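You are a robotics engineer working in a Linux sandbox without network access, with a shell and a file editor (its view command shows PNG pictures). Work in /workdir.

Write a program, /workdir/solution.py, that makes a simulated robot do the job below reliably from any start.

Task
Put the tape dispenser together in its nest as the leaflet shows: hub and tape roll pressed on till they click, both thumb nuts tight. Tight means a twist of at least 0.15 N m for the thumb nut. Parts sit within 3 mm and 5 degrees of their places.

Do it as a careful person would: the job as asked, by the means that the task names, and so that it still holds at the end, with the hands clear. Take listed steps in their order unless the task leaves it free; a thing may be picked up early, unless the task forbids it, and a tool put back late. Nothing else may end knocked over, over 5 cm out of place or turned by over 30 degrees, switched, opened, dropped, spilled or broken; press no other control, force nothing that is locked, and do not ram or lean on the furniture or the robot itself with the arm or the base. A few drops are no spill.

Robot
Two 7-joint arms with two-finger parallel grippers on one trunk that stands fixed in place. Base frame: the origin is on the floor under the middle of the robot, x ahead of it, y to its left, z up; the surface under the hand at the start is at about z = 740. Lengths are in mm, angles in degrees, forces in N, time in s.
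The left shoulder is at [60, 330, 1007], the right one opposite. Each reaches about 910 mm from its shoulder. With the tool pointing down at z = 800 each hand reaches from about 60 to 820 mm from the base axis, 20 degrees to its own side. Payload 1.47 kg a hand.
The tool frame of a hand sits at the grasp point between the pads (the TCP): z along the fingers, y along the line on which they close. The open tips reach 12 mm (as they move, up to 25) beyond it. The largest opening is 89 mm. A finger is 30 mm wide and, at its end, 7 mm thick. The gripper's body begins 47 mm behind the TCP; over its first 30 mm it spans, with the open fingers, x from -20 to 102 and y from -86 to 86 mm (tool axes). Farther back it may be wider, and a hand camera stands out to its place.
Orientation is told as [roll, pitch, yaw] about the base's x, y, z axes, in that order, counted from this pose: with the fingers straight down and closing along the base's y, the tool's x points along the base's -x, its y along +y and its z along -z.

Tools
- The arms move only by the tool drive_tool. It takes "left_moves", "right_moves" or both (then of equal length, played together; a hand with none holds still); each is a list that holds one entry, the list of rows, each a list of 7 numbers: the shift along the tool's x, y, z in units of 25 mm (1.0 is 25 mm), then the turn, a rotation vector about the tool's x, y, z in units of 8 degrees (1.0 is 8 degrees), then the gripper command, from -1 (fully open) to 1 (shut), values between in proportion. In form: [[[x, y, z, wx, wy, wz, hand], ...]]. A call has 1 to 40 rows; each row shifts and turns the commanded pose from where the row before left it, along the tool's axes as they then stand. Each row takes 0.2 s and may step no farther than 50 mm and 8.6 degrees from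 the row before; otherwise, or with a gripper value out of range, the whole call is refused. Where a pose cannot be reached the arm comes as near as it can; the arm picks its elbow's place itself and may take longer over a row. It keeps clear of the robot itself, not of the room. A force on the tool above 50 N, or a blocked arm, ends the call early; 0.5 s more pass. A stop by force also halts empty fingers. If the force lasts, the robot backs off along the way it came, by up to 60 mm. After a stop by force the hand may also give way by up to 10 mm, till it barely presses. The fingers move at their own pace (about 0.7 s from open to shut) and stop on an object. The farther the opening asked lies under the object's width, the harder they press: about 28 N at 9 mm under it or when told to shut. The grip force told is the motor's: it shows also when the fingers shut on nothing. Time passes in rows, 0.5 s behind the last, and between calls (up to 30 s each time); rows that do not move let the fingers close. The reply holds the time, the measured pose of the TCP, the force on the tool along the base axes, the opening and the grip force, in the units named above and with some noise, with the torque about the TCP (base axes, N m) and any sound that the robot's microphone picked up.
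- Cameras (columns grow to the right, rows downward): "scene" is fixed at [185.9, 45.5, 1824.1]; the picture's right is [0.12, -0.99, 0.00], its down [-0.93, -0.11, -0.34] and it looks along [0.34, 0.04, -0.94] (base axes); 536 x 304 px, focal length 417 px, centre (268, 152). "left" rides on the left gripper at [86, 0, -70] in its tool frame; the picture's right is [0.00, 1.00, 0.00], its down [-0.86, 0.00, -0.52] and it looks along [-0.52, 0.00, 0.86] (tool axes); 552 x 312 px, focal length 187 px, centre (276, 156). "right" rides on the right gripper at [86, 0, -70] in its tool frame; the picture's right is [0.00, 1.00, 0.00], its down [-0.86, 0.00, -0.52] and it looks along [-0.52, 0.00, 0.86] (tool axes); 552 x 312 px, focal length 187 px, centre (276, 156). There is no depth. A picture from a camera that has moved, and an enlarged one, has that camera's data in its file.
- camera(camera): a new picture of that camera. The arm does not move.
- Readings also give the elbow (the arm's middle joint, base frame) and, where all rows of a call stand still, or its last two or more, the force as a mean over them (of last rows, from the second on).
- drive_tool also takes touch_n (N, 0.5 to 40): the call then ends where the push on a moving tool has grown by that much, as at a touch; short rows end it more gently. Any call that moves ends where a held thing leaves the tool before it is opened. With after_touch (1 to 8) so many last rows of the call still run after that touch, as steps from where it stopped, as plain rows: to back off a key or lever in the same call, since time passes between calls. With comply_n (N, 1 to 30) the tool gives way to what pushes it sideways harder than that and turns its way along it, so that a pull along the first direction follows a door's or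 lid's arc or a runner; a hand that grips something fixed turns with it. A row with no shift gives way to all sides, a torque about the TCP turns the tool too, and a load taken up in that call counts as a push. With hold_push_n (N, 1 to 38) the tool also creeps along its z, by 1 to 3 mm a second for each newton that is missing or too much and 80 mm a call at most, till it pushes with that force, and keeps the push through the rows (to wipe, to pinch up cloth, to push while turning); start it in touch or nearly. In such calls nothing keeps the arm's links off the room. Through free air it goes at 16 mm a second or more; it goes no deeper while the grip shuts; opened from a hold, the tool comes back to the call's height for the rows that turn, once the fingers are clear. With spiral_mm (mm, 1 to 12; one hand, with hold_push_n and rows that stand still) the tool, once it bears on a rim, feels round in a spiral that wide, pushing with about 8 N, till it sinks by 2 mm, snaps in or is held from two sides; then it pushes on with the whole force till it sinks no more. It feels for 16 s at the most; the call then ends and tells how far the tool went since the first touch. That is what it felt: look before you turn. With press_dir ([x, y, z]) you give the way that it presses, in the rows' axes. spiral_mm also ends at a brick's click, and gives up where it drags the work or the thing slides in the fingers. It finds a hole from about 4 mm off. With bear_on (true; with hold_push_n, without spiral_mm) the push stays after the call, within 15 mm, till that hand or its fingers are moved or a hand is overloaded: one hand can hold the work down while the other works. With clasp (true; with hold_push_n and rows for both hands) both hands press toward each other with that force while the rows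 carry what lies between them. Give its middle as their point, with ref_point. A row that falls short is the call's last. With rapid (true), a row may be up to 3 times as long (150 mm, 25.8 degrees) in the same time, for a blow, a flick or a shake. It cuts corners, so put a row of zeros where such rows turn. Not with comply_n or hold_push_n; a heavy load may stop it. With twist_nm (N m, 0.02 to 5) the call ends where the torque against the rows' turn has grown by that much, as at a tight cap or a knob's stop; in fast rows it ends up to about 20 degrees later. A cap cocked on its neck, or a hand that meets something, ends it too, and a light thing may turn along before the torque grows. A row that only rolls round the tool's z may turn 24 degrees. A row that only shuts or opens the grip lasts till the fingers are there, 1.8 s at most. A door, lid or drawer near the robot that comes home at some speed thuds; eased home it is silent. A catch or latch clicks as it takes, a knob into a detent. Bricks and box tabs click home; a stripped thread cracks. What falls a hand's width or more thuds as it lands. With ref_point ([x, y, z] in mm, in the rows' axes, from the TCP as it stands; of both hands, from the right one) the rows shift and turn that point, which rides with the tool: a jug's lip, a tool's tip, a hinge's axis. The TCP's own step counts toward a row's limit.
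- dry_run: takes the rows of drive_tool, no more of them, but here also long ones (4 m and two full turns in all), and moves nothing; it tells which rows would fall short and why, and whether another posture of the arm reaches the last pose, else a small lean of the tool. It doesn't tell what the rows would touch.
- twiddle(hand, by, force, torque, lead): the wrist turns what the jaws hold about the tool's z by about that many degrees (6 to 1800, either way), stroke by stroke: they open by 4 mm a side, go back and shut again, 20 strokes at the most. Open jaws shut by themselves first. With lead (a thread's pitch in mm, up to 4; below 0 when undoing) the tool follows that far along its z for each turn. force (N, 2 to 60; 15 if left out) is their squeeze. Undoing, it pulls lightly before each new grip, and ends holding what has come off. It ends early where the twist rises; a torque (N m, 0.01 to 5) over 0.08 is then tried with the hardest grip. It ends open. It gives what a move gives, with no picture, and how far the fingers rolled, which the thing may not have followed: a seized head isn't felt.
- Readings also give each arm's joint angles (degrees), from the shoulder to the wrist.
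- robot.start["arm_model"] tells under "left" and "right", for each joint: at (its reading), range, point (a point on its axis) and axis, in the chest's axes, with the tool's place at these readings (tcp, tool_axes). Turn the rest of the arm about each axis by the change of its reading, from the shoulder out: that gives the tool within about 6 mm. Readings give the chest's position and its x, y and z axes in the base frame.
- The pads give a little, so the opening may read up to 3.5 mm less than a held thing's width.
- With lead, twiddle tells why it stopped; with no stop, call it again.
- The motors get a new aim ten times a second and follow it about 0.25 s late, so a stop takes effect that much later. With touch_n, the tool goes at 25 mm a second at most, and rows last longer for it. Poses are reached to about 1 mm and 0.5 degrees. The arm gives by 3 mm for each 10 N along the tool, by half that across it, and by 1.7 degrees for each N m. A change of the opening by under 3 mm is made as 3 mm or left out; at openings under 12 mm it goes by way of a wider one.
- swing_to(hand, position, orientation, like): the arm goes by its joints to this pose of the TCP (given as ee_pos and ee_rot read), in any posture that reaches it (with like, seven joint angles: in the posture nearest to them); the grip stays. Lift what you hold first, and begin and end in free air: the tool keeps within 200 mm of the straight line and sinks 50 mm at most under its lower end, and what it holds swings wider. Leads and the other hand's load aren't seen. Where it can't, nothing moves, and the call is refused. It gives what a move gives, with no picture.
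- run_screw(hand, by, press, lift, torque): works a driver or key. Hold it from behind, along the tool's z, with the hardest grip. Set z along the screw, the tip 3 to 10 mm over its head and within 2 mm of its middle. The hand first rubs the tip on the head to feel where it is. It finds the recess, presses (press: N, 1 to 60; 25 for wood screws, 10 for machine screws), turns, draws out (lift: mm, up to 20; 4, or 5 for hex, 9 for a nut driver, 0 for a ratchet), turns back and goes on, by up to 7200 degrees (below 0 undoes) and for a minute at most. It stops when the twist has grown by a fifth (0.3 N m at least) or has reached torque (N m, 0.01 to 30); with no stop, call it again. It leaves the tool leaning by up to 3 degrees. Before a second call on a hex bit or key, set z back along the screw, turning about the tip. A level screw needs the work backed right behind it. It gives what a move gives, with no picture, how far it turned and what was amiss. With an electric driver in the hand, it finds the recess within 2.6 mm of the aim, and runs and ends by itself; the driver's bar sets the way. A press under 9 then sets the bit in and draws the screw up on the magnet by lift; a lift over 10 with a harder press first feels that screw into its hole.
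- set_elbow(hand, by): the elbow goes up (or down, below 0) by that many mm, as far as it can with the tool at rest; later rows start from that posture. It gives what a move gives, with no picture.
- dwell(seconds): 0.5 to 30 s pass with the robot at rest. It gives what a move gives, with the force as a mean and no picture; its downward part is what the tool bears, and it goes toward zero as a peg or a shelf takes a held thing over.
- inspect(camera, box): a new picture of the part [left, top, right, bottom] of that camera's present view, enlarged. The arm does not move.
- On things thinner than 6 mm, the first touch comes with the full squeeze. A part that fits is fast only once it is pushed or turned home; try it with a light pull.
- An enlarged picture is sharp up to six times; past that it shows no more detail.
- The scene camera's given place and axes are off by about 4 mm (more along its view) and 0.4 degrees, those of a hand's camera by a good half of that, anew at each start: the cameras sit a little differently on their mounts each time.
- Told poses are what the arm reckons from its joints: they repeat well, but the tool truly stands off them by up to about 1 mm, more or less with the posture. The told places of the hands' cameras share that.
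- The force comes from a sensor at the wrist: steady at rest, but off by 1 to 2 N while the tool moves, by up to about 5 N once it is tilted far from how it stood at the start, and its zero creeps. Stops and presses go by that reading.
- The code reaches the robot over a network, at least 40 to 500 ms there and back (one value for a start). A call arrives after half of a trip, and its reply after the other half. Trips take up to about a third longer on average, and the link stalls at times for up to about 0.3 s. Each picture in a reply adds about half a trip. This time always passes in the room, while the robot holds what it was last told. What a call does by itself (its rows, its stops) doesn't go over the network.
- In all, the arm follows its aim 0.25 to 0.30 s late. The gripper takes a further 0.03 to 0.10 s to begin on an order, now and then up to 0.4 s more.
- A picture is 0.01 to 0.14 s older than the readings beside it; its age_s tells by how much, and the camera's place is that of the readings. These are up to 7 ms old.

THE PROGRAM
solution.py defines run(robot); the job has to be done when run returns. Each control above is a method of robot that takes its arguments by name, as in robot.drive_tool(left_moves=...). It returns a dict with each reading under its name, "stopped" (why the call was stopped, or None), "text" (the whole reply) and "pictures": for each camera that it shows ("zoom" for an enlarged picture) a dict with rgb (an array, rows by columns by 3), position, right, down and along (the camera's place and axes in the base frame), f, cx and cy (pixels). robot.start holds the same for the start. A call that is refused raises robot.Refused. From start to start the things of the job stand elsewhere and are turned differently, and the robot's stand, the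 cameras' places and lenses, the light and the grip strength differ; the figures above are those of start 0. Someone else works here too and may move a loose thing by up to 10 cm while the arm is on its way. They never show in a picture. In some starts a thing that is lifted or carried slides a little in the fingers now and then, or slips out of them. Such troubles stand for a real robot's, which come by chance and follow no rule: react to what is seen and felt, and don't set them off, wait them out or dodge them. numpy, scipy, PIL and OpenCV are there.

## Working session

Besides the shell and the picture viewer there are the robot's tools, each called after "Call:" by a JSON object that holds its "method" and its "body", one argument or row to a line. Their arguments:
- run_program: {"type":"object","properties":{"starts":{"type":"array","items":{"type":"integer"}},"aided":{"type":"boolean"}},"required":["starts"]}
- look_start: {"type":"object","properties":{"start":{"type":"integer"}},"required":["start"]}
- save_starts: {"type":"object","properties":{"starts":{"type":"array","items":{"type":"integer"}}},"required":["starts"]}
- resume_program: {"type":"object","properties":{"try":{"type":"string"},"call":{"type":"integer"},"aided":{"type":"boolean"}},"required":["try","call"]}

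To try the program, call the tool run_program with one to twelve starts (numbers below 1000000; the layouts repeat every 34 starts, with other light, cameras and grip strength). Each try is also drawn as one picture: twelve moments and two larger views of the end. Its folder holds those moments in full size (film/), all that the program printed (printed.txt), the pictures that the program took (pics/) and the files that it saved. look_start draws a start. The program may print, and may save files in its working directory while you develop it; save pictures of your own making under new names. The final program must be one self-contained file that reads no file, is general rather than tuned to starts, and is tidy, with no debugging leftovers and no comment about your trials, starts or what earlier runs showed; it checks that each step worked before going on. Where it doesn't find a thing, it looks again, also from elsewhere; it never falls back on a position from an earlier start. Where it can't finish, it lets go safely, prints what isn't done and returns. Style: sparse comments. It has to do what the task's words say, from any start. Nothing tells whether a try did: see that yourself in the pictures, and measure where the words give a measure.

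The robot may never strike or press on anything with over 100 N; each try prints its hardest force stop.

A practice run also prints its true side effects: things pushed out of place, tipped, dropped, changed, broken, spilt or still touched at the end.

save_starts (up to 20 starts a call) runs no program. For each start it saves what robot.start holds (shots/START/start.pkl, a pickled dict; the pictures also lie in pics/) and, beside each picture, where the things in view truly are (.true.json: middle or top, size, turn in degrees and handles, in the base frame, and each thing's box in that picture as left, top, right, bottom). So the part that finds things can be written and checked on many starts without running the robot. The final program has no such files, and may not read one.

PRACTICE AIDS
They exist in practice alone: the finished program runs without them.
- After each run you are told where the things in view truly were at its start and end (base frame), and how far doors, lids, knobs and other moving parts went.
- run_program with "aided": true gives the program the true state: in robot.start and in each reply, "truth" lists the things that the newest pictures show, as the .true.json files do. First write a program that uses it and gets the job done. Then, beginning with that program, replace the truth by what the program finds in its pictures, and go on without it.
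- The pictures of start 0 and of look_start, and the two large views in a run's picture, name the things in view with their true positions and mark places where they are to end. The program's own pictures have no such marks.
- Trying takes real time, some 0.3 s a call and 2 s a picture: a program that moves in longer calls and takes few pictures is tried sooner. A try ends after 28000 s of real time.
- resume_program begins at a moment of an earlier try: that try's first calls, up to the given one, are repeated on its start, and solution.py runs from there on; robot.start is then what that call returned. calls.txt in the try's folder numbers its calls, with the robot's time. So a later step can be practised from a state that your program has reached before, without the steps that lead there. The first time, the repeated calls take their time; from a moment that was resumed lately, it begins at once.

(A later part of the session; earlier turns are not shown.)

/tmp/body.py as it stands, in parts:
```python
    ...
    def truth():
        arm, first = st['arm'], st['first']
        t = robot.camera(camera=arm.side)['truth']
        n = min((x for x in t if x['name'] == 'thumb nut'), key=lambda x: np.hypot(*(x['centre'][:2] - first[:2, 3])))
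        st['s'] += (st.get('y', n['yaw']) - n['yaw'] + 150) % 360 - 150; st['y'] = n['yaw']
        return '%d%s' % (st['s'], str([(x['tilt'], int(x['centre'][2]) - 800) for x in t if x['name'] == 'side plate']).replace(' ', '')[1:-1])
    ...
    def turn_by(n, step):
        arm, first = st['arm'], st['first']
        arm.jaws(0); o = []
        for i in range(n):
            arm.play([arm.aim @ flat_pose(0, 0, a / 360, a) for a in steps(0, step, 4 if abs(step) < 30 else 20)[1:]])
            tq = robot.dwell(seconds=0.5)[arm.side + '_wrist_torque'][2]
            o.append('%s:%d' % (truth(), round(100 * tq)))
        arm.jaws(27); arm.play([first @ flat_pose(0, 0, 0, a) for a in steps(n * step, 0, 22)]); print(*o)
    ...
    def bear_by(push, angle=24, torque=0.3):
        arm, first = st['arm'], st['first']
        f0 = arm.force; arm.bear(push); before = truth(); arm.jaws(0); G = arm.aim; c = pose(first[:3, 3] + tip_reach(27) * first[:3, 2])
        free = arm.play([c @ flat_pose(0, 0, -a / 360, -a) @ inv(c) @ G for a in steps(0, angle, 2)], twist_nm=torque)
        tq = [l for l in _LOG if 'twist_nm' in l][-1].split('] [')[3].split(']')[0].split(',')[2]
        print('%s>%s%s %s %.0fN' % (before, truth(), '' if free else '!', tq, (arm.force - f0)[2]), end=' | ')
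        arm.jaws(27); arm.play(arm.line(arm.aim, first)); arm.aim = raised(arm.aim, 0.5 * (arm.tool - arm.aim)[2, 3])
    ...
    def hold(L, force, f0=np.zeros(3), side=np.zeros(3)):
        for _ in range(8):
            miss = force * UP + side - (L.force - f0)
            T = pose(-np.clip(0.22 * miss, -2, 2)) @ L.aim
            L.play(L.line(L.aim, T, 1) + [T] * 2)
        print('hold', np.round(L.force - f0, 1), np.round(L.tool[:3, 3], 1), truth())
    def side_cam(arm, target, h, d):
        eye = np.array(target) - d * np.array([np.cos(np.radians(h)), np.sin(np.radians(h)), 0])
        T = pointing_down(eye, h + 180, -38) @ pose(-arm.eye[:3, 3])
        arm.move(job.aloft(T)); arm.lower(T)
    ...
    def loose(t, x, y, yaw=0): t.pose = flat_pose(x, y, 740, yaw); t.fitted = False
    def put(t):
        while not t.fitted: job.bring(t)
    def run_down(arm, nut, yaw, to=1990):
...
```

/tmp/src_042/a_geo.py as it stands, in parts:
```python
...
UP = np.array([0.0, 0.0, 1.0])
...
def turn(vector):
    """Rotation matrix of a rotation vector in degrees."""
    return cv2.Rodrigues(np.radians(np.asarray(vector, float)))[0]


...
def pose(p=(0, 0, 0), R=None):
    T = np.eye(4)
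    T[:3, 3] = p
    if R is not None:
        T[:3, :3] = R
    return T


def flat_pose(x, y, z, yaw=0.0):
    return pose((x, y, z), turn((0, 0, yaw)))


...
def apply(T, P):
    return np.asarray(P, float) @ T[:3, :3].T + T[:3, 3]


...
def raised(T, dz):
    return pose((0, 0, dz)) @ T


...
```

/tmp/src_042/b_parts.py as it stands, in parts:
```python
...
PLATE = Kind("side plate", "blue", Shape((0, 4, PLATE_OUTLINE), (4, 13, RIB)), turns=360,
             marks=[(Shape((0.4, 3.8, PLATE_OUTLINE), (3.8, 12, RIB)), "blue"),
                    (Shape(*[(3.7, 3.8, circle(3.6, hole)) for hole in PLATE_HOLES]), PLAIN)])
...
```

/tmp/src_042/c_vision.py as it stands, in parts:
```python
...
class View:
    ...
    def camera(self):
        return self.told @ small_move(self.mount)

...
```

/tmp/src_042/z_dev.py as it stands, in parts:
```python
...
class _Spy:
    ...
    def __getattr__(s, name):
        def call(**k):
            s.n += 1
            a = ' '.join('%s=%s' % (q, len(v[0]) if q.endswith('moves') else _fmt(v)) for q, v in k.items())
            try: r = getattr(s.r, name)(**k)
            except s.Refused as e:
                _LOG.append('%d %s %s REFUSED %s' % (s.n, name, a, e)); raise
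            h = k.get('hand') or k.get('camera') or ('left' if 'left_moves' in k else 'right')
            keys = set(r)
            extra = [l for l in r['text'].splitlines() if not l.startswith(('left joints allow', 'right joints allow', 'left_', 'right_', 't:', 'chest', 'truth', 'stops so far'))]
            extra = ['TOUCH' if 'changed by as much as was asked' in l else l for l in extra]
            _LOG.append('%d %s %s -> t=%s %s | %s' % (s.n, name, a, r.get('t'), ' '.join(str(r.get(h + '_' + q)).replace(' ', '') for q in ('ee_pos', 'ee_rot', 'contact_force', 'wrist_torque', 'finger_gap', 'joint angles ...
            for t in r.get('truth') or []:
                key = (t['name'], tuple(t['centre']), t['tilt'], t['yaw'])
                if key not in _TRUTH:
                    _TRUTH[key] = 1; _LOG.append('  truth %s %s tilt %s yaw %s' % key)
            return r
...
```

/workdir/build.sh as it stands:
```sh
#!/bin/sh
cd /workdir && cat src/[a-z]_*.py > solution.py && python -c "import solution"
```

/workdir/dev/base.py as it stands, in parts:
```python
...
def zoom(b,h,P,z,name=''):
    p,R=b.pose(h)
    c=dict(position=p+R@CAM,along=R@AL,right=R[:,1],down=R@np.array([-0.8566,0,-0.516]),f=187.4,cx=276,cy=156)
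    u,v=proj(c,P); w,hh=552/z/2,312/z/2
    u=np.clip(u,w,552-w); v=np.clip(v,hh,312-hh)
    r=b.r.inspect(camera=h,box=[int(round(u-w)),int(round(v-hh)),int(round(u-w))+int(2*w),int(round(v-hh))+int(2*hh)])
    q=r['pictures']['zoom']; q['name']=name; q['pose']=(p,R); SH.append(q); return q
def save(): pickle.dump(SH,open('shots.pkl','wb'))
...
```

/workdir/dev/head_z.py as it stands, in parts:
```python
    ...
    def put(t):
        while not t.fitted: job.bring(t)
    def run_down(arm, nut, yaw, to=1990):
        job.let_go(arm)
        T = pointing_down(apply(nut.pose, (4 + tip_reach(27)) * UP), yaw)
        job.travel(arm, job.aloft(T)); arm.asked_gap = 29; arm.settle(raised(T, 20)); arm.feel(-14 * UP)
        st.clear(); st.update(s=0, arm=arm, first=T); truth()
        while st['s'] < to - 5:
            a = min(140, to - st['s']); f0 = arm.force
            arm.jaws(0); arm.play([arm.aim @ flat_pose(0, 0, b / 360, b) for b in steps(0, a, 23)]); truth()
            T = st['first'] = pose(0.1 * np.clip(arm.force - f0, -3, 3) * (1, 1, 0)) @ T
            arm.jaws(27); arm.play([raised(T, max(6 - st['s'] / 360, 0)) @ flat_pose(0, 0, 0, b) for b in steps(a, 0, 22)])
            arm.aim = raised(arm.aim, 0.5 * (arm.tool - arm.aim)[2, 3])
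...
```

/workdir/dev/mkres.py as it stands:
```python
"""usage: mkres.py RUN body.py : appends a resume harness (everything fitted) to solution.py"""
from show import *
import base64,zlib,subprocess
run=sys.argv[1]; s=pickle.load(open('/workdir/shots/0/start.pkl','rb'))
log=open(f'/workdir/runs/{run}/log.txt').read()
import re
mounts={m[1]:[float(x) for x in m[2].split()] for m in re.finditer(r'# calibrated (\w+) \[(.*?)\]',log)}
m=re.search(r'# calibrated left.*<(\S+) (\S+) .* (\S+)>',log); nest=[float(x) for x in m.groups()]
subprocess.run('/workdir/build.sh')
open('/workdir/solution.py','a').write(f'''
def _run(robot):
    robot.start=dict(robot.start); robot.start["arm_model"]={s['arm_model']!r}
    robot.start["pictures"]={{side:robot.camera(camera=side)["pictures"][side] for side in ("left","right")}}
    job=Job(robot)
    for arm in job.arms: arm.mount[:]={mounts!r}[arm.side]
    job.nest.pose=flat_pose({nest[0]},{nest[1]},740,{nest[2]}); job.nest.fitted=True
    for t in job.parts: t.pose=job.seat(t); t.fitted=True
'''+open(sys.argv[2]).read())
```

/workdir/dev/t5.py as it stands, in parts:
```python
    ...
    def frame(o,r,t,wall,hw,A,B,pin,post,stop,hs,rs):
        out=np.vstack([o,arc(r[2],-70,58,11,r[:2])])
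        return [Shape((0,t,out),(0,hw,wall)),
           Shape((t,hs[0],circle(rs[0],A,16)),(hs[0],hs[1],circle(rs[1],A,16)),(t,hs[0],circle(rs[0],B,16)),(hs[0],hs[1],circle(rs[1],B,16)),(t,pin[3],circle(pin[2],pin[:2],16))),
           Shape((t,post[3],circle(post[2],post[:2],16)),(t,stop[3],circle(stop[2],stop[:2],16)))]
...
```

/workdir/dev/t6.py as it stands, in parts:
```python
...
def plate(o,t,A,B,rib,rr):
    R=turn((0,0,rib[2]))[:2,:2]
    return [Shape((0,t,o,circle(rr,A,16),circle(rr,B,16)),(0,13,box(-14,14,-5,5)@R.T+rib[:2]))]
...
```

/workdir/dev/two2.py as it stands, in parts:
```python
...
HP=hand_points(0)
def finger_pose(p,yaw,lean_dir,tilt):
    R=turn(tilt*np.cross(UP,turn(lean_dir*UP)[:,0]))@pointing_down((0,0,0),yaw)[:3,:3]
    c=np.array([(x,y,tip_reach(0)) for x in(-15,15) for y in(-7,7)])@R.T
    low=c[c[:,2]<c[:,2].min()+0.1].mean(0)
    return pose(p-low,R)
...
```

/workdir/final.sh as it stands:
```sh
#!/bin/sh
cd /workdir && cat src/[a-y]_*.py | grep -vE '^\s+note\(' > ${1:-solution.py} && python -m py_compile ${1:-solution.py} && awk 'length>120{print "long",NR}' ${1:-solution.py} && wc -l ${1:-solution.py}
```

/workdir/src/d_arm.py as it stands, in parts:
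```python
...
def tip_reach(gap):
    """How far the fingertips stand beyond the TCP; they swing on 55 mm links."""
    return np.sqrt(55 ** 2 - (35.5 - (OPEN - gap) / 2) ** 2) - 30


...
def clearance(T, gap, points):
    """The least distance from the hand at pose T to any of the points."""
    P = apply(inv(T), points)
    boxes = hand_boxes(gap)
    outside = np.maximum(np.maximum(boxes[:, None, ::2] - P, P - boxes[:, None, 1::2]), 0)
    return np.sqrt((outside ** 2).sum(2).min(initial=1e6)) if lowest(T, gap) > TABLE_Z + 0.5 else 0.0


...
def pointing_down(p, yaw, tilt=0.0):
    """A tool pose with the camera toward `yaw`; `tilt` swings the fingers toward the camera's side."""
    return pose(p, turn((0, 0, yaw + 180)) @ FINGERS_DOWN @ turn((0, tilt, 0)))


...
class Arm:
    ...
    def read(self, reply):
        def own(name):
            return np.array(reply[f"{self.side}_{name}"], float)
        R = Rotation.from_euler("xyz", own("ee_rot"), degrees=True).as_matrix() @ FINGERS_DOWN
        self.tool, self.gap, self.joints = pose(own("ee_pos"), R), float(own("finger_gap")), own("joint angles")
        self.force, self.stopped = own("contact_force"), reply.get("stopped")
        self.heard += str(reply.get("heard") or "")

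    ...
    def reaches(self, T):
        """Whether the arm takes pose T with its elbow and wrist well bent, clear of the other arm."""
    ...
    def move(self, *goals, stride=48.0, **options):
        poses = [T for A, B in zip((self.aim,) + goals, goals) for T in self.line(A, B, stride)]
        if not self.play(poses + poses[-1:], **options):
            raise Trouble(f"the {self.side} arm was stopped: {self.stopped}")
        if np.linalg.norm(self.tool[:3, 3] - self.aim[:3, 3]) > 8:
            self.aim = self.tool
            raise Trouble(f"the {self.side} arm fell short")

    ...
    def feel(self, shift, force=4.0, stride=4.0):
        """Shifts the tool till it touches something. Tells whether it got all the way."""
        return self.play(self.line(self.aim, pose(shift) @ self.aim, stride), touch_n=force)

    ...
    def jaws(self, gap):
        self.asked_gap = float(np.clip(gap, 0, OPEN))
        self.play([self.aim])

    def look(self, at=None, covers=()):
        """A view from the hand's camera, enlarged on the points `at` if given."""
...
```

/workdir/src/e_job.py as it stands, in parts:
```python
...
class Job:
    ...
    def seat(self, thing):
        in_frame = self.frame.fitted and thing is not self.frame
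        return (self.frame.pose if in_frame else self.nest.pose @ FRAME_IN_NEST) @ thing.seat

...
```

```bash
cd /workdir/dev; cat > two3.py <<'EOF'
from two2 import *
nest=(595,40,-90)
job=Job(R); job.nest.pose=flat_pose(*nest[:2],740,nest[2]); job.nest.fitted=True
for t in job.parts: t.pose=job.seat(t); t.fitted=True
B=job.parts[-1]; plate=job.plate
pts=apply(plate.pose,PLATE.body.points); pts=pts[pts[:,2]>815]
arm,one=job.arms
for q in ((-77,23),(-81,15),(-85,7)):
    p=apply(job.frame.pose,(*q,61)); out=[]
    for d,yaw,tilt in product((140,160,180,200,220),(0,90,180,270),(35,45,55,62)):
        T=finger_pose(p,nest[2]+d+yaw,nest[2]+d,tilt)
        if not arm.reaches(T) or clearance(T,0,pts)<1: continue
        P=apply(T,HP[::2])
        rooms={r:clearance(pointing_down(apply(B.pose,(4+tip_reach(27))*UP),r),27,P) for r in range(-110,170,10)}
        best=max(range(-100,160,10),key=lambda r:min(rooms[r+k] for k in(-10,0,10)))
        out.append((round(min(rooms[best+k] for k in(-10,0,10))),nest[2]+d+yaw,nest[2]+d,tilt,best,round(clearance(T,0,pts))))
    print(q,sorted(out,reverse=True)[:8])
EOF
python two3.py
```

```text
(-77, 23) [(10, 340, 70, 62, -80, 3), (10, 90, 90, 62, -60, 2), (7, 70, 70, 62, -60, 3), (5, 270, 90, 62, -80, 2), (2, 340, 70, 55, -100, 1), (1, 250, 70, 62, -10, 3), (0, 320, 50, 55, -100, 2), (0, 250, 70, 55, -100, 2)]
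(-81, 15) [(16, 90, 90, 62, -50, 2), (12, 270, 90, 62, -70, 2), (10, 340, 70, 62, -80, 3), (9, 70, 70, 62, -70, 4), (7, 340, 70, 55, -90, 2), (5, 250, 70, 62, -80, 4), (3, 320, 50, 62, -100, 2), (2, 70, 70, 55, -100, 2)]
(-85, 7) [(23, 90, 90, 62, -50, 2), (17, 270, 90, 62, -70, 2), (15, 340, 70, 62, -80, 3), (12, 340, 70, 55, -90, 2), (12, 250, 70, 62, -80, 4), (12, 70, 70, 62, -100, 4), (11, 70, 70, 55, -100, 2), (6, 320, 50, 62, -100, 1)]
```

```bash
cd /workdir/dev; cat head_y.py head_z.py - > /tmp/body.py <<'EOF'
    R.asked_gap = 27
    first = pointing_down(R.tool[:3, 3] + 3 * UP, 20); R.move(first)
    st.update(s=1990, arm=R, first=first); truth()
    turn_by(1, -40)
    st['first'] = pointing_down(first[:3, 3], -38); R.move(st['first'])
    T = finger_pose(apply(job.frame.pose, (-81, 15, 60.7)), 90, 90, 62)
    L.jaws(0); back = pose(60 * turn(90 * UP)[:, 0] + 20 * UP) @ T
    L.move(raised(back, 100), back); L.move(raised(T, 6)); L.move(raised(T, 4)); f0 = L.force
    print(L.feel(-10 * UP, 3, 1.5), np.round(L.tool[:3, 3] - T[:3, 3], 1))
    hold(L, 7, f0)
    for _ in range(10): turn_by(2, 12)
EOF
python mkres.py 042_start180 /tmp/body.py
```

```text
(no output)
```

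Call:
{"method": "resume_program", "body": {
  "try": "048_start180",
  "call": 380,
  "aided": true
}}

```text
start 180: the program ran to its end; ended at 669 s after 115 calls; force stops 0; side effects: td plate is still touched; picture: runs/097_start180/film.png
truly, at the start (base frame, mm): dispenser frame middle [416.0, 262.0, 776.0], turned -143.0 degrees; guide sleeve middle [556.0, 239.0, 765.0], turned 126.0 degrees; rubber roller middle [731.0, 214.0, 765.0], turned -168.0 degrees; palm cover middle [726.0, 89.0, 765.0], turned 161.0 degrees; side plate middle [364.0, -199.0, 746.0], turned 56.0 degrees; roll hub middle [495.0, -119.0, 759.0], turned 26.0 degrees; spare tape roll middle [584.0, -340.0, 764.0], turned 0.0 degrees; thumb nut middle [748.0, -318.0, 746.0], turned 178.0 degrees; thumb nut middle [598.0, -257.0, 746.0], turned -106.0 degrees
truly, at the end (base frame, mm): dispenser frame middle [593.0, 41.0, 788.0], turned -91.0 degrees; rubber roller middle [558.0, 94.0, 783.0], turned 102.0 degrees; palm cover middle [626.0, 15.0, 783.0], turned -93.0 degrees; side plate middle [595.0, 81.0, 816.0], turned -91.0 degrees; roll hub middle [590.0, 15.0, 777.0], turned 39.0 degrees; spare tape roll middle [590.0, 15.0, 784.0], turned 29.0 degrees; thumb nut middle [631.0, 58.0, 819.0], turned -90.0 degrees; dispenser leaflet middle [906.0, 19.0, 873.0], turned -90.0 degrees
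1950(1,16):4
False [0.2 0.1 0.5]
hold [ 0.7 -0.1  7.2] [605.8 110.3 837.4] 1950(0,16)
1962(0,16):-1 1974(0,16):0
1986(0,16):-1 1998(0,16):0
2010(0,16):-1 2022(0,16):-1
2034(0,16):-2 2046(0,16):-1
2058(0,16):-2 2070(0,16):0
2081(0,16):-1 2094(0,16):1
2106(0,16):2 2117(1,16):3
2129(1,16):2 2141(1,16):7
2153(2,16):3 2165(2,16):4
2176(2,16):8 2188(2,16):7
```

```bash
cd /workdir/dev; grep "twist_nm" -B1 ../runs/042_start180/log.txt | head -2 | cut -c1-140; cat head_y.py head_z.py - > /tmp/body.py <<'EOF'
    has_plate = any(x['name'] == 'side plate' and x['centre'][2] > 800 for x in robot.camera(camera='right')['truth'])
    if not has_plate: loose(job.plate, 364, -199, 56)
    loose(A, 598, -257); loose(B, 748, -318)
    put(A)
    def snap(): L.look(np.array([(557, 93, 817.)]))
    run_down(R, A, 45, 0)
    side_cam(L, (557, 93, 812), 290, 260); snap()
    run_down(R, A, 45, 1980); snap()
    turn_by(1, 90); snap(); turn_by(4, 10); snap(); turn_by(4, 8); snap(); turn_by(6, 6); turn_by(3, 6); snap()
EOF
python mkres.py 042_start180 /tmp/body.py
```

```text
304 drive_tool right_moves=1 -> t=441.2 [557.2,93.7,847.9] [0.1,0.3,-159.0] [-0.4,0.1,-0.3] [0.0,-0.07,0.02] 22.9 [24.6,45.2,23.7,74.7,-18.8
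305 drive_tool right_moves=4 twist_nm=0.12 -> t=442.7 [557.5,93.2,847.7] [0.0,0.1,138.0] [-0.8,-0.5,-0.3] [-0.03,-0.01,0.0] 22.9 [32.6,43.5,
```

Call:
{"method": "resume_program", "body": {
  "try": "042_start180",
  "call": 244,
  "aided": true
}}

```text
start 180: the program ran to its end; ended at 607 s after 200 calls; force stops 0; side effects: none; picture: runs/098_start180/film.png
truly, at the start (base frame, mm): dispenser frame middle [416.0, 262.0, 776.0], turned -143.0 degrees; guide sleeve middle [556.0, 239.0, 765.0], turned 126.0 degrees; rubber roller middle [731.0, 214.0, 765.0], turned -168.0 degrees; palm cover middle [726.0, 89.0, 765.0], turned 161.0 degrees; side plate middle [364.0, -199.0, 746.0], turned 56.0 degrees; roll hub middle [495.0, -119.0, 759.0], turned 26.0 degrees; spare tape roll middle [584.0, -340.0, 764.0], turned 0.0 degrees; thumb nut middle [748.0, -318.0, 746.0], turned 178.0 degrees; thumb nut middle [598.0, -257.0, 746.0], turned -106.0 degrees
truly, at the end (base frame, mm): dispenser frame middle [593.0, 41.0, 788.0], turned -91.0 degrees; guide sleeve middle [546.0, 69.0, 783.0], turned 110.0 degrees; rubber roller middle [558.0, 94.0, 783.0], turned 102.0 degrees; palm cover middle [627.0, 14.0, 783.0], turned -92.0 degrees; side plate middle [364.0, -199.0, 746.0], turned 56.0 degrees; roll hub middle [590.0, 15.0, 777.0], turned 39.0 degrees; spare tape roll middle [590.0, 15.0, 784.0], turned 29.0 degrees; thumb nut middle [558.0, 94.0, 818.0], turned -76.0 degrees; plate rest middle [710.0, -130.0, 747.0], turned -90.0 degrees; dispenser leaflet middle [906.0, 19.0, 873.0], turned -90.0 degrees
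2070(0,-54):0
2080(0,-54):1 2090(0,-54):0 2100(0,-54):1 2110(0,-54):1
2118(0,-54):0 2126(0,-54):1 2134(0,-54):4 2142(0,-54):6
2148(0,-54):10 2154(0,-54):15 2159(0,-54):18 2162(0,-54):32 2162(0,-54):25 2162(0,-54):20
2161(0,-54):20 2161(0,-54):10 2162(0,-54):29
```

Call:
{"method": "resume_program", "body": {
  "try": "042_start180",
  "call": 271,
  "aided": true
}}

```text
start 180: the program did not end by itself; ended at 53688 s after 38195 calls; force stops 0; side effects: none; picture: runs/099_start180/film.png
truly, at the start (base frame, mm): dispenser frame middle [416.0, 262.0, 776.0], turned -143.0 degrees; guide sleeve middle [556.0, 239.0, 765.0], turned 126.0 degrees; rubber roller middle [731.0, 214.0, 765.0], turned -168.0 degrees; palm cover middle [726.0, 89.0, 765.0], turned 161.0 degrees; side plate middle [364.0, -199.0, 746.0], turned 56.0 degrees; roll hub middle [495.0, -119.0, 759.0], turned 26.0 degrees; spare tape roll middle [584.0, -340.0, 764.0], turned 0.0 degrees; thumb nut middle [748.0, -318.0, 746.0], turned 178.0 degrees; thumb nut middle [598.0, -257.0, 746.0], turned -106.0 degrees
truly, at the end (base frame, mm): dispenser frame middle [548.0, 50.0, 794.0], turned -180.0 degrees; guide sleeve middle [575.0, 99.0, 788.0], turned 29.0 degrees; rubber roller middle [599.0, 87.0, 788.0], turned 38.0 degrees; palm cover middle [521.0, 12.0, 788.0], turned -176.0 degrees; side plate middle [588.0, 50.0, 821.0], turned -180.0 degrees; roll hub middle [522.0, 53.0, 783.0], turned -49.0 degrees; spare tape roll middle [522.0, 53.0, 790.0], turned -60.0 degrees; thumb nut middle [599.0, 87.0, 828.0], turned 55.0 degrees; plate rest middle [710.0, -130.0, 747.0], turned -90.0 degrees; dispenser leaflet middle [906.0, 19.0, 873.0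], turned -90.0 degrees
```

```bash
cd /workdir; ls runs/099_start180 | head; du -sh runs/099_start180; df -h . | tail -1; ls runs/099_start180/pics | wc -l; sed -n '300,330p' runs/099_start180/calls.txt | cut -c1-200
```

```text
calls.txt
film
film.png
pics
printed.txt
solution.py
1.8G	runs/099_start180
/dev/vda        252G  6.4G   75G   8% /
15286
300 431.7 s inspect
301 434.1 s drive_tool
302 435.5 s swing_to
303 437.1 s drive_tool
304 438.1 s drive_tool
305 439.1 s drive_tool
306 440.2 s drive_tool
307 442.0 s drive_tool
308 442.1 s camera
309 446.3 s drive_tool
310 449.1 s drive_tool
311 449.2 s inspect
312 451.1 s drive_tool
313 452.3 s drive_tool
314 458.2 s drive_tool
315 459.4 s drive_tool
316 461.0 s drive_tool
317 462.1 s drive_tool
318 463.2 s drive_tool
319 464.3 s drive_tool
320 466.1 s drive_tool
321 466.2 s camera
322 467.3 s drive_tool
323 469.5 s drive_tool
324 469.6 s camera
325 470.7 s drive_tool
326 473.1 s drive_tool
327 474.2 s drive_tool
328 476.5 s drive_tool
329 476.6 s camera
330 478.5 s drive_tool
```

```bash
cd /workdir; rm -rf runs/099_start180/pics; sed -i 's/            s.n += 1/            s.n += 1\n            if s.n > 2500: raise RuntimeError("too many calls")/' src/z_dev.py
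sed -i 's/def run_down(arm, nut, yaw, to=1990):/def run_down(arm, nut, yaw, to=1990, stroke=140):/; s/        while st\[.s.\] < to - 5:/        for _ in range(to \/\/ stroke + 3):\n            if st["s"] >= to - 5: break/; s/a = min(140, to/a = min(stroke, to/; s/        while not t.fitted: job.bring(t)/        for _ in range(3):\n            if not t.fitted: job.bring(t)/' dev/head_z.py; cat dev/head_z.py | head -20; ./final.sh
```

```text
    L, R = job.arms
    def loose(t, x, y, yaw=0): t.pose = flat_pose(x, y, 740, yaw); t.fitted = False
    def put(t):
        for _ in range(3):
            if not t.fitted: job.bring(t)
    def run_down(arm, nut, yaw, to=1990, stroke=140):
        job.let_go(arm)
        T = pointing_down(apply(nut.pose, (4 + tip_reach(27)) * UP), yaw)
        job.travel(arm, job.aloft(T)); arm.asked_gap = 29; arm.settle(raised(T, 20)); arm.feel(-14 * UP)
        st.clear(); st.update(s=0, arm=arm, first=T); truth()
        for _ in range(to // stroke + 3):
            if st["s"] >= to - 5: break
            a = min(stroke, to - st['s']); f0 = arm.force
            arm.jaws(0); arm.play([arm.aim @ flat_pose(0, 0, b / 360, b) for b in steps(0, a, 23)]); truth()
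            T = st['first'] = pose(0.1 * np.clip(arm.force - f0, -3, 3) * (1, 1, 0)) @ T
            arm.jaws(27); arm.play([raised(T, max(6 - st['s'] / 360, 0)) @ flat_pose(0, 0, 0, b) for b in steps(a, 0, 22)])
            arm.aim = raised(arm.aim, 0.5 * (arm.tool - arm.aim)[2, 3])
    def two_hands(first, b, tilt=-56):
        g = GRIPS[PLATE][0]
        low = 15 * np.sin(np.radians(tilt))
1615 solution.py
```

Call:
{"method": "run_program", "body": {
  "starts": [179]
}}

```text
start 179: the program ran to its end; ended at 1344 s after 750 calls; force stops 0; side effects: none; picture: runs/100_start179/film.png
truly, at the start (base frame, mm): dispenser frame middle [384.0, 275.0, 776.0], turned 100.0 degrees; guide sleeve middle [726.0, 101.0, 765.0], turned -21.0 degrees; rubber roller middle [703.0, 276.0, 765.0], turned 168.0 degrees; palm cover middle [613.0, 504.0, 765.0], turned 134.0 degrees; side plate middle [678.0, -185.0, 746.0], turned 142.0 degrees; roll hub middle [406.0, 101.0, 759.0], turned 135.0 degrees; spare tape roll middle [464.0, -234.0, 764.0], turned -9.0 degrees; thumb nut middle [497.0, 102.0, 746.0], turned -166.0 degrees; thumb nut middle [737.0, 43.0, 746.0], turned -126.0 degrees; plate rest middle [710.0, -30.0, 747.0], turned -90.0 degrees
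truly, at the end (base frame, mm): dispenser frame middle [593.0, 141.0, 791.0], turned -85.0 degrees; guide sleeve middle [542.0, 164.0, 789.0], turned 35.0 degrees; rubber roller middle [552.0, 190.0, 788.0], turned -128.0 degrees; palm cover middle [628.0, 117.0, 783.0], turned -87.0 degrees; side plate middle [592.0, 180.0, 819.0], turned -85.0 degrees; roll hub middle [592.0, 115.0, 780.0], turned 141.0 degrees; spare tape roll middle [592.0, 115.0, 786.0], turned 24.0 degrees; thumb nut middle [631.0, 160.0, 820.0], turned -7.0 degrees; thumb nut middle [554.0, 189.0, 824.0], turned -123.0 degrees
The dispenser is assembled.
```

```bash
cd /workdir/dev; cat head_y.py head_z.py - > /tmp/body.py <<'EOF'
    loose(A, 598, -257); loose(B, 748, -318)
    put(A)
    def snap(): L.look(np.array([(557, 93, 817.)]))
    run_down(R, A, 18, 0)
    side_cam(L, (557, 93, 812), 290, 260); snap()
    run_down(R, A, 18, 1980, 58); snap()
    turn_by(1, 45); turn_by(1, 45); snap(); turn_by(4, 10); snap(); turn_by(4, 8); snap(); turn_by(6, 6); turn_by(3, 6); snap()
EOF
python mkres.py 042_start180 /tmp/body.py
```

```text
(no output)
```

Call:
{"method": "resume_program", "body": {
  "try": "042_start180",
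  "call": 271,
  "aided": true
}}

```text
start 180: the program ran to its end; ended at 714 s after 303 calls; force stops 0; side effects: none; picture: runs/101_start180/film.png
truly, at the start (base frame, mm): dispenser frame middle [416.0, 262.0, 776.0], turned -143.0 degrees; guide sleeve middle [556.0, 239.0, 765.0], turned 126.0 degrees; rubber roller middle [731.0, 214.0, 765.0], turned -168.0 degrees; palm cover middle [726.0, 89.0, 765.0], turned 161.0 degrees; side plate middle [364.0, -199.0, 746.0], turned 56.0 degrees; roll hub middle [495.0, -119.0, 759.0], turned 26.0 degrees; spare tape roll middle [584.0, -340.0, 764.0], turned 0.0 degrees; thumb nut middle [748.0, -318.0, 746.0], turned 178.0 degrees; thumb nut middle [598.0, -257.0, 746.0], turned -106.0 degrees
truly, at the end (base frame, mm): dispenser frame middle [593.0, 41.0, 788.0], turned -91.0 degrees; rubber roller middle [558.0, 94.0, 783.0], turned 101.0 degrees; palm cover middle [626.0, 14.0, 783.0], turned -93.0 degrees; side plate middle [595.0, 81.0, 816.0], turned -91.0 degrees; roll hub middle [590.0, 15.0, 777.0], turned 39.0 degrees; spare tape roll middle [590.0, 15.0, 784.0], turned 29.0 degrees; thumb nut middle [558.0, 93.0, 818.0], turned -132.0 degrees; plate rest middle [710.0, -130.0, 747.0], turned -90.0 degrees; dispenser leaflet middle [906.0, 19.0, 873.0], turned -90.0 degrees
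2026(1,16):-1
2070(1,16):-1
2080(1,16):1 2090(1,16):2 2100(1,16):0 2110(1,16):0
2118(1,16):-1 2126(1,16):0 2134(1,16):0 2142(2,16):-1
2148(2,16):1 2154(2,16):2 2160(2,16):0 2166(2,16):-1 2171(2,15):22 2171(2,15):16
2171(2,15):19 2171(2,15):12 2171(2,15):26
```

```bash
cd /workdir/dev; python - <<'EOF'
import glob,numpy as np
from PIL import Image
rows=[]
for r in ('098','101'):
    fs=sorted(glob.glob(f'/workdir/runs/{r}*/pics/*zoom.png'))[-6:]
    rows.append(np.hstack([np.array(Image.open(fs[i]).convert('RGB').rotate(180).crop((206,76,346,226)).resize((490,525),Image.BICUBIC)) for i in (0,2,5)]))
Image.fromarray(((np.vstack(rows)/255.)**0.7*255).astype('uint8')).save('a.png')
EOF
```

```text
(no output)
```

View /workdir/dev/a.png

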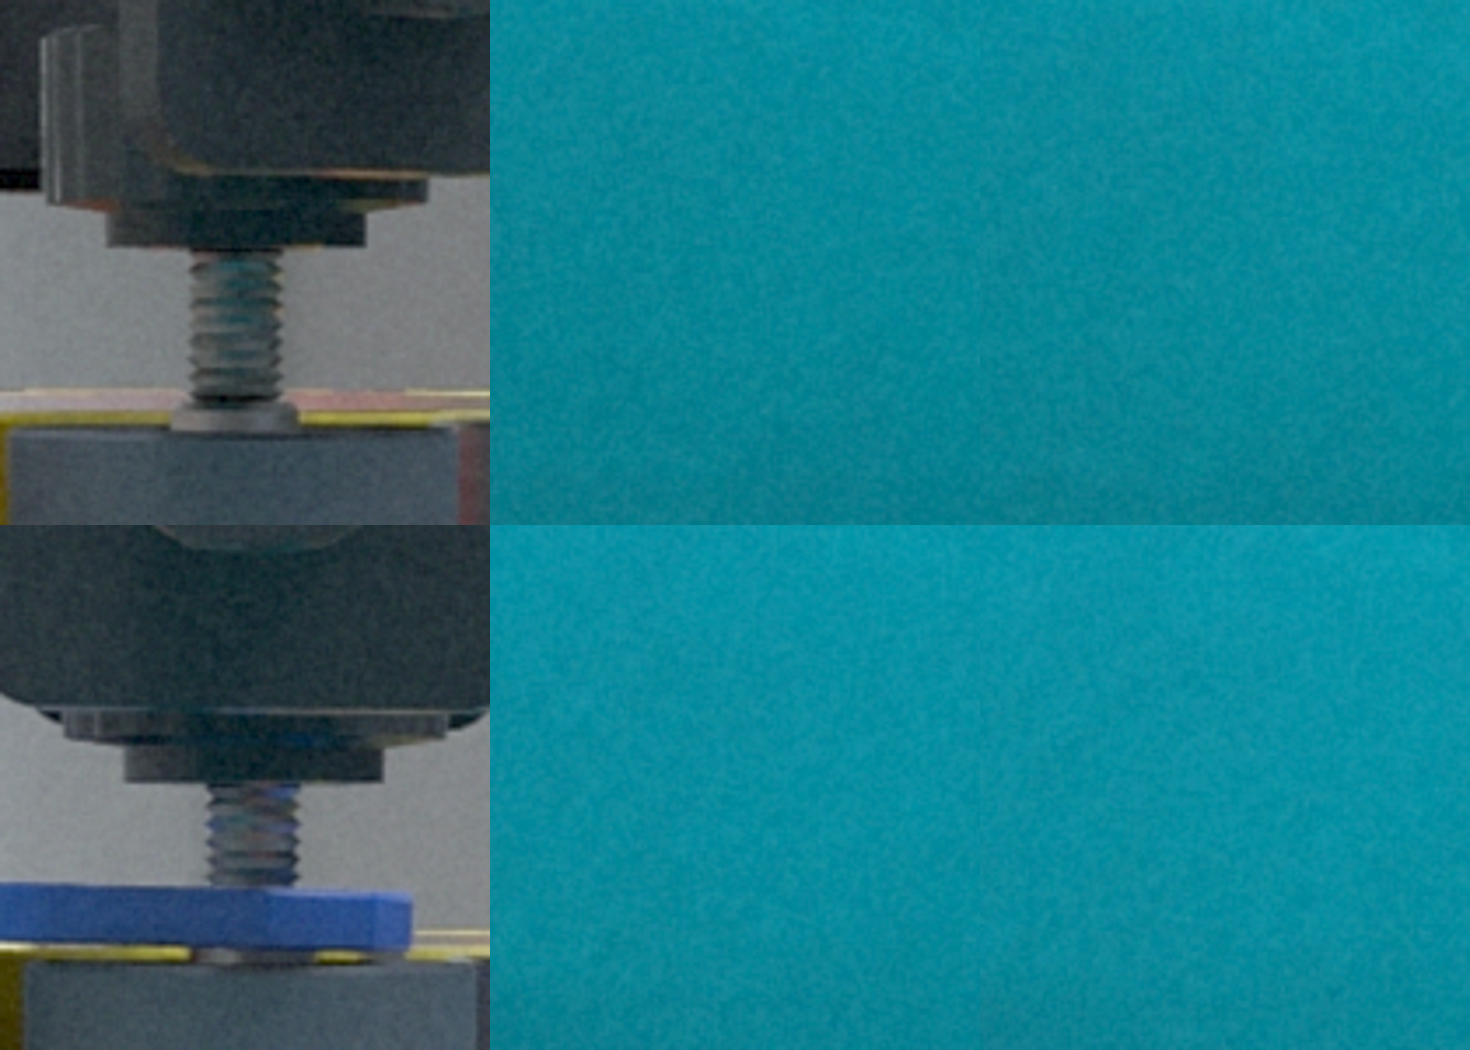

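```bash
cd /workdir/dev; cat head_y.py head_z.py - > /tmp/body.py <<'EOF'
    R.asked_gap = 27
    first = pointing_down(R.tool[:3, 3] + 3 * UP, 113); R.move(first)
    st.update(s=2016, arm=R, first=first); truth()
    turn_by(1, 100)
    for _ in range(6): bear_by(8, 16)
    turn_by(4, 6); turn_by(3, -3)
EOF
python mkres.py 042_start180 /tmp/body.py
```

```text
(no output)
```

Call:
{"method": "resume_program", "body": {
  "try": "042_start180",
  "call": 561,
  "aided": true
}}

```text
start 180: the program ran to its end; ended at 919 s after 91 calls; force stops 0; side effects: none; picture: runs/102_start180/film.png
truly, at the start (base frame, mm): dispenser frame middle [416.0, 262.0, 776.0], turned -143.0 degrees; guide sleeve middle [556.0, 239.0, 765.0], turned 126.0 degrees; rubber roller middle [731.0, 214.0, 765.0], turned -168.0 degrees; palm cover middle [726.0, 89.0, 765.0], turned 161.0 degrees; side plate middle [364.0, -199.0, 746.0], turned 56.0 degrees; roll hub middle [495.0, -119.0, 759.0], turned 26.0 degrees; spare tape roll middle [584.0, -340.0, 764.0], turned 0.0 degrees; thumb nut middle [748.0, -318.0, 746.0], turned 178.0 degrees; thumb nut middle [598.0, -257.0, 746.0], turned -106.0 degrees
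truly, at the end (base frame, mm): dispenser frame middle [594.0, 41.0, 788.0], turned -90.0 degrees; guide sleeve middle [546.0, 69.0, 783.0], turned 114.0 degrees; rubber roller middle [557.0, 93.0, 783.0], turned 102.0 degrees; palm cover middle [626.0, 15.0, 783.0], turned -93.0 degrees; side plate middle [594.0, 81.0, 815.0], turned -89.0 degrees; roll hub middle [591.0, 15.0, 777.0], turned 40.0 degrees; spare tape roll middle [591.0, 15.0, 784.0], turned 30.0 degrees; thumb nut middle [631.0, 59.0, 819.0], turned -170.0 degrees; thumb nut middle [557.0, 93.0, 818.0], turned -131.0 degrees; plate rest middle [710.0, -130.0, 747.0], turned -90.0 degrees; dispenser leaflet middle [906.0, 19.0, 873.0], turned -90.0 degrees
2116(2,15):-1
2116(2,15)>2134(2,15) 0.12 6N | 2133(2,15)>2149(2,15) 0.17 6N | 2148(2,15)>2164(2,15) 0.12 7N | 2164(2,15)>2180(2,15) 0.12 7N | 2179(2,15)>2194(2,15) 0.1 7N | 2193(2,15)>2208(2,15) 0.14 6N | 2209(4,15):14 2212(3,16):14 2214(4,15):11 2215(4,15):11
2212(4,15):-4 2209(4,16):-3 2207(4,15):-3
```

```bash
cd /workdir; ls runs/042_start180 runs/042_start180/film | head -50 | tr '\n' ' '; python - <<'EOF'
import glob,re
for f in sorted(glob.glob('runs/*/log.txt')):
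    t=open(f).read()
    if 'start180' in f and not '101' in f: continue
    nuts=re.findall(r'truth thumb nut \((\S+), (\S+), (81[789])\.0\) tilt \d+ yaw (\S+)',t)
    fr=re.findall(r'truth dispenser frame .* yaw (\S+)',t); pl=re.findall(r'truth side plate .* yaw (\S+)',t)
    if not nuts: continue
    last={}
    for x,y,z,yaw in nuts: last[round((float(x)-557)/25)]=float(yaw)
    print(f[5:18],fr[-1],pl[-1:],[(k,v,(v-float(fr[-1]))%45) for k,v in sorted(last.items())])
EOF
```

```text
runs/042_start180: calls.txt film film.png log.txt notes.pkl pics printed.txt solution.py  runs/042_start180/film: 00_0s.png 01_41s.png 02_72s.png 03_110s.png 04_157s.png 05_216s.png 06_303s.png 07_419s.png 08_576s.png 09_674s.png 10_790s.png 11_890s.png 010_start38/l -89.0 ['-89.0'] [(0, -132.0, 2.0), (3, -76.0, 13.0)]
011_start38/l -90.0 ['-91.0'] [(0, -59.0, 31.0), (3, -104.0, 31.0)]
017_start35/l -91.0 ['-91.0'] [(0, -96.0, 40.0), (3, -48.0, 43.0)]
017_start36/l -89.0 ['-91.0'] [(0, -174.0, 5.0), (3, 154.0, 18.0)]
019_start34/l -91.0 ['-90.0'] [(0, 11.0, 12.0), (3, 9.0, 10.0)]
019_start37/l -90.0 ['-90.0'] [(0, 0.0, 0.0), (3, 103.0, 13.0)]
019_start39/l -90.0 ['-90.0'] [(0, -88.0, 2.0), (3, -158.0, 22.0)]
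019_start40/l -91.0 ['-90.0'] [(0, 12.0, 13.0), (3, -92.0, 44.0)]
019_start41/l -90.0 ['-91.0'] [(2, 10.0, 10.0), (5, 21.0, 21.0)]
019_start42/l -89.0 ['-91.0'] [(0, -47.0, 42.0), (3, -136.0, 43.0)]
019_start43/l -90.0 ['-90.0'] [(0, -121.0, 14.0), (3, 146.0, 11.0)]
019_start44/l -91.0 ['-90.0'] [(0, 166.0, 32.0), (3, -101.0, 35.0)]
019_start45/l -91.0 ['-90.0'] [(0, 163.0, 29.0), (3, 87.0, 43.0)]
019_start46/l -89.0 ['-89.0'] [(0, 148.0, 12.0), (3, -157.0, 22.0)]
019_start48/l -89.0 ['-90.0'] [(2, -98.0, 36.0), (5, -75.0, 14.0)]
025_start68/l -89.0 ['-89.0'] [(0, 12.0, 11.0), (3, -4.0, 40.0)]
025_start69/l -91.0 ['-89.0'] [(0, -94.0, 42.0), (3, -24.0, 22.0)]
025_start70/l -89.0 ['-91.0'] [(0, 180.0, 44.0), (3, -154.0, 25.0)]
025_start71/l -89.0 ['-89.0'] [(0, 10.0, 9.0), (3, 100.0, 9.0)]
025_start72/l -89.0 ['-90.0'] [(0, -84.0, 5.0), (3, -2.0, 42.0)]
025_start73/l -89.0 ['-90.0'] [(0, 150.0, 14.0), (3, -44.0, 0.0)]
025_start74/l -89.0 ['-89.0'] [(0, -57.0, 32.0), (3, -59.0, 30.0)]
025_start75/l -91.0 ['-90.0'] [(2, -4.0, 42.0), (5, 21.0, 22.0)]
025_start76/l -89.0 ['-90.0'] [(0, -31.0, 13.0), (3, -143.0, 36.0)]
025_start77/l -91.0 ['-90.0'] [(0, 165.0, 31.0), (3, -111.0, 25.0)]
025_start78/l -89.0 ['-89.0'] [(0, 164.0, 28.0), (3, -73.0, 16.0)]
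025_start99/l -89.0 ['-90.0'] [(0, -160.0, 19.0), (3, -35.0, 9.0)]
026_start73/l -90.0 ['-90.0'] [(0, 150.0, 15.0), (3, -44.0, 1.0)]
027_start79/l -91.0 ['-90.0'] [(0, 172.0, 38.0), (3, 84.0, 40.0)]
027_start80/l -91.0 ['-90.0'] [(0, -127.0, 9.0), (3, 116.0, 27.0)]
027_start81/l -89.0 ['-90.0'] [(0, -41.0, 3.0), (3, -90.0, 44.0)]
027_start82/l -91.0 ['-90.0'] [(2, -68.0, 23.0), (5, -113.0, 23.0)]
027_start83/l -89.0 ['-90.0'] [(0, 18.0, 17.0), (3, 168.0, 32.0)]
027_start84/l -90.0 ['-90.0'] [(2, -6.0, 39.0), (5, 66.0, 21.0)]
027_start85/l -89.0 ['-90.0'] [(0, 39.0, 38.0), (3, -140.0, 39.0)]
027_start86/l -91.0 ['-90.0'] [(0, 56.0, 12.0), (3, 126.0, 37.0)]
027_start87/l -91.0 ['-90.0'] [(0, 32.0, 33.0), (3, 41.0, 42.0)]
027_start88/l -91.0 ['-90.0'] [(0, -96.0, 40.0), (3, -110.0, 26.0)]
027_start89/l -90.0 ['-89.0'] [(0, -3.0, 42.0), (3, 72.0, 27.0)]
028_start100/ -91.0 ['-90.0'] [(0, -37.0, 9.0), (3, -118.0, 18.0)]
028_start101/ -89.0 ['-89.0'] [(0, -67.0, 22.0), (3, 160.0, 24.0)]
028_start133/ -91.0 ['-90.0'] [(0, -162.0, 19.0), (3, -3.0, 43.0)]
028_start90/l -90.0 ['-90.0'] [(2, 58.0, 13.0), (5, 118.0, 28.0)]
028_start91/l -91.0 ['-90.0'] [(2, 38.0, 39.0), (5, -53.0, 38.0)]
028_start92/l -90.0 ['-90.0'] [(2, -103.0, 32.0), (5, -165.0, 15.0)]
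028_start93/l -90.0 ['-90.0'] [(0, 56.0, 11.0), (3, -103.0, 32.0)]
028_start94/l -90.0 ['-90.0'] [(0, -98.0, 37.0), (3, -28.0, 17.0)]
028_start95/l -89.0 ['-90.0'] [(2, 163.0, 27.0), (5, -165.0, 14.0)]
028_start96/l -89.0 ['-90.0'] [(0, -87.0, 2.0), (3, -125.0, 9.0)]
028_start97/l -89.0 ['-90.0'] [(0, 98.0, 7.0), (3, -73.0, 16.0)]
061_start174/ -91.0 ['-120.0'] [(0, -24.0, 22.0), (3, 2.0, 3.0)]
061_start176/ -90.0 ['0.0'] [(0, 40.0, 40.0), (3, -78.0, 12.0)]
061_start178/ -89.0 ['46.0'] [(0, 2.0, 1.0), (3, -145.0, 34.0)]
062_start174/ -91.0 ['-91.0'] [(0, -90.0, 1.0), (3, -21.0, 25.0)]
062_start175/ -91.0 ['-90.0'] [(0, 180.0, 1.0), (3, -140.0, 41.0)]
062_start176/ -91.0 ['-90.0'] [(0, 10.0, 11.0), (3, -117.0, 19.0)]
062_start177/ -91.0 ['-89.0'] [(2, 82.0, 38.0), (5, -170.0, 11.0)]
062_start178/ -90.0 ['-91.0'] [(3, -1.0, 44.0)]
062_start179/ -91.0 ['-90.0'] [(0, -122.0, 14.0), (3, 117.0, 28.0)]
101_start180/ -90.0 ['-91.0'] [(0, -132.0, 3.0)]
```

```bash
cd /workdir; ls; wc -l src/*; cat build.sh final.sh
```

```text
__pycache__
build.sh
dev
final.sh
pics
runs
shots
solution.py
src
start0
  192 src/a_geo.py
  107 src/b_parts.py
  318 src/c_vision.py
  229 src/d_arm.py
  798 src/e_job.py
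   49 src/z_dev.py
 1693 total
#!/bin/sh
cd /workdir && cat src/[a-z]_*.py > solution.py && python -c "import solution"
#!/bin/sh
cd /workdir && cat src/[a-y]_*.py | grep -vE '^\s+note\(' > ${1:-solution.py} && python -m py_compile ${1:-solution.py} && awk 'length>120{print "long",NR}' ${1:-solution.py} && wc -l ${1:-solution.py}
```

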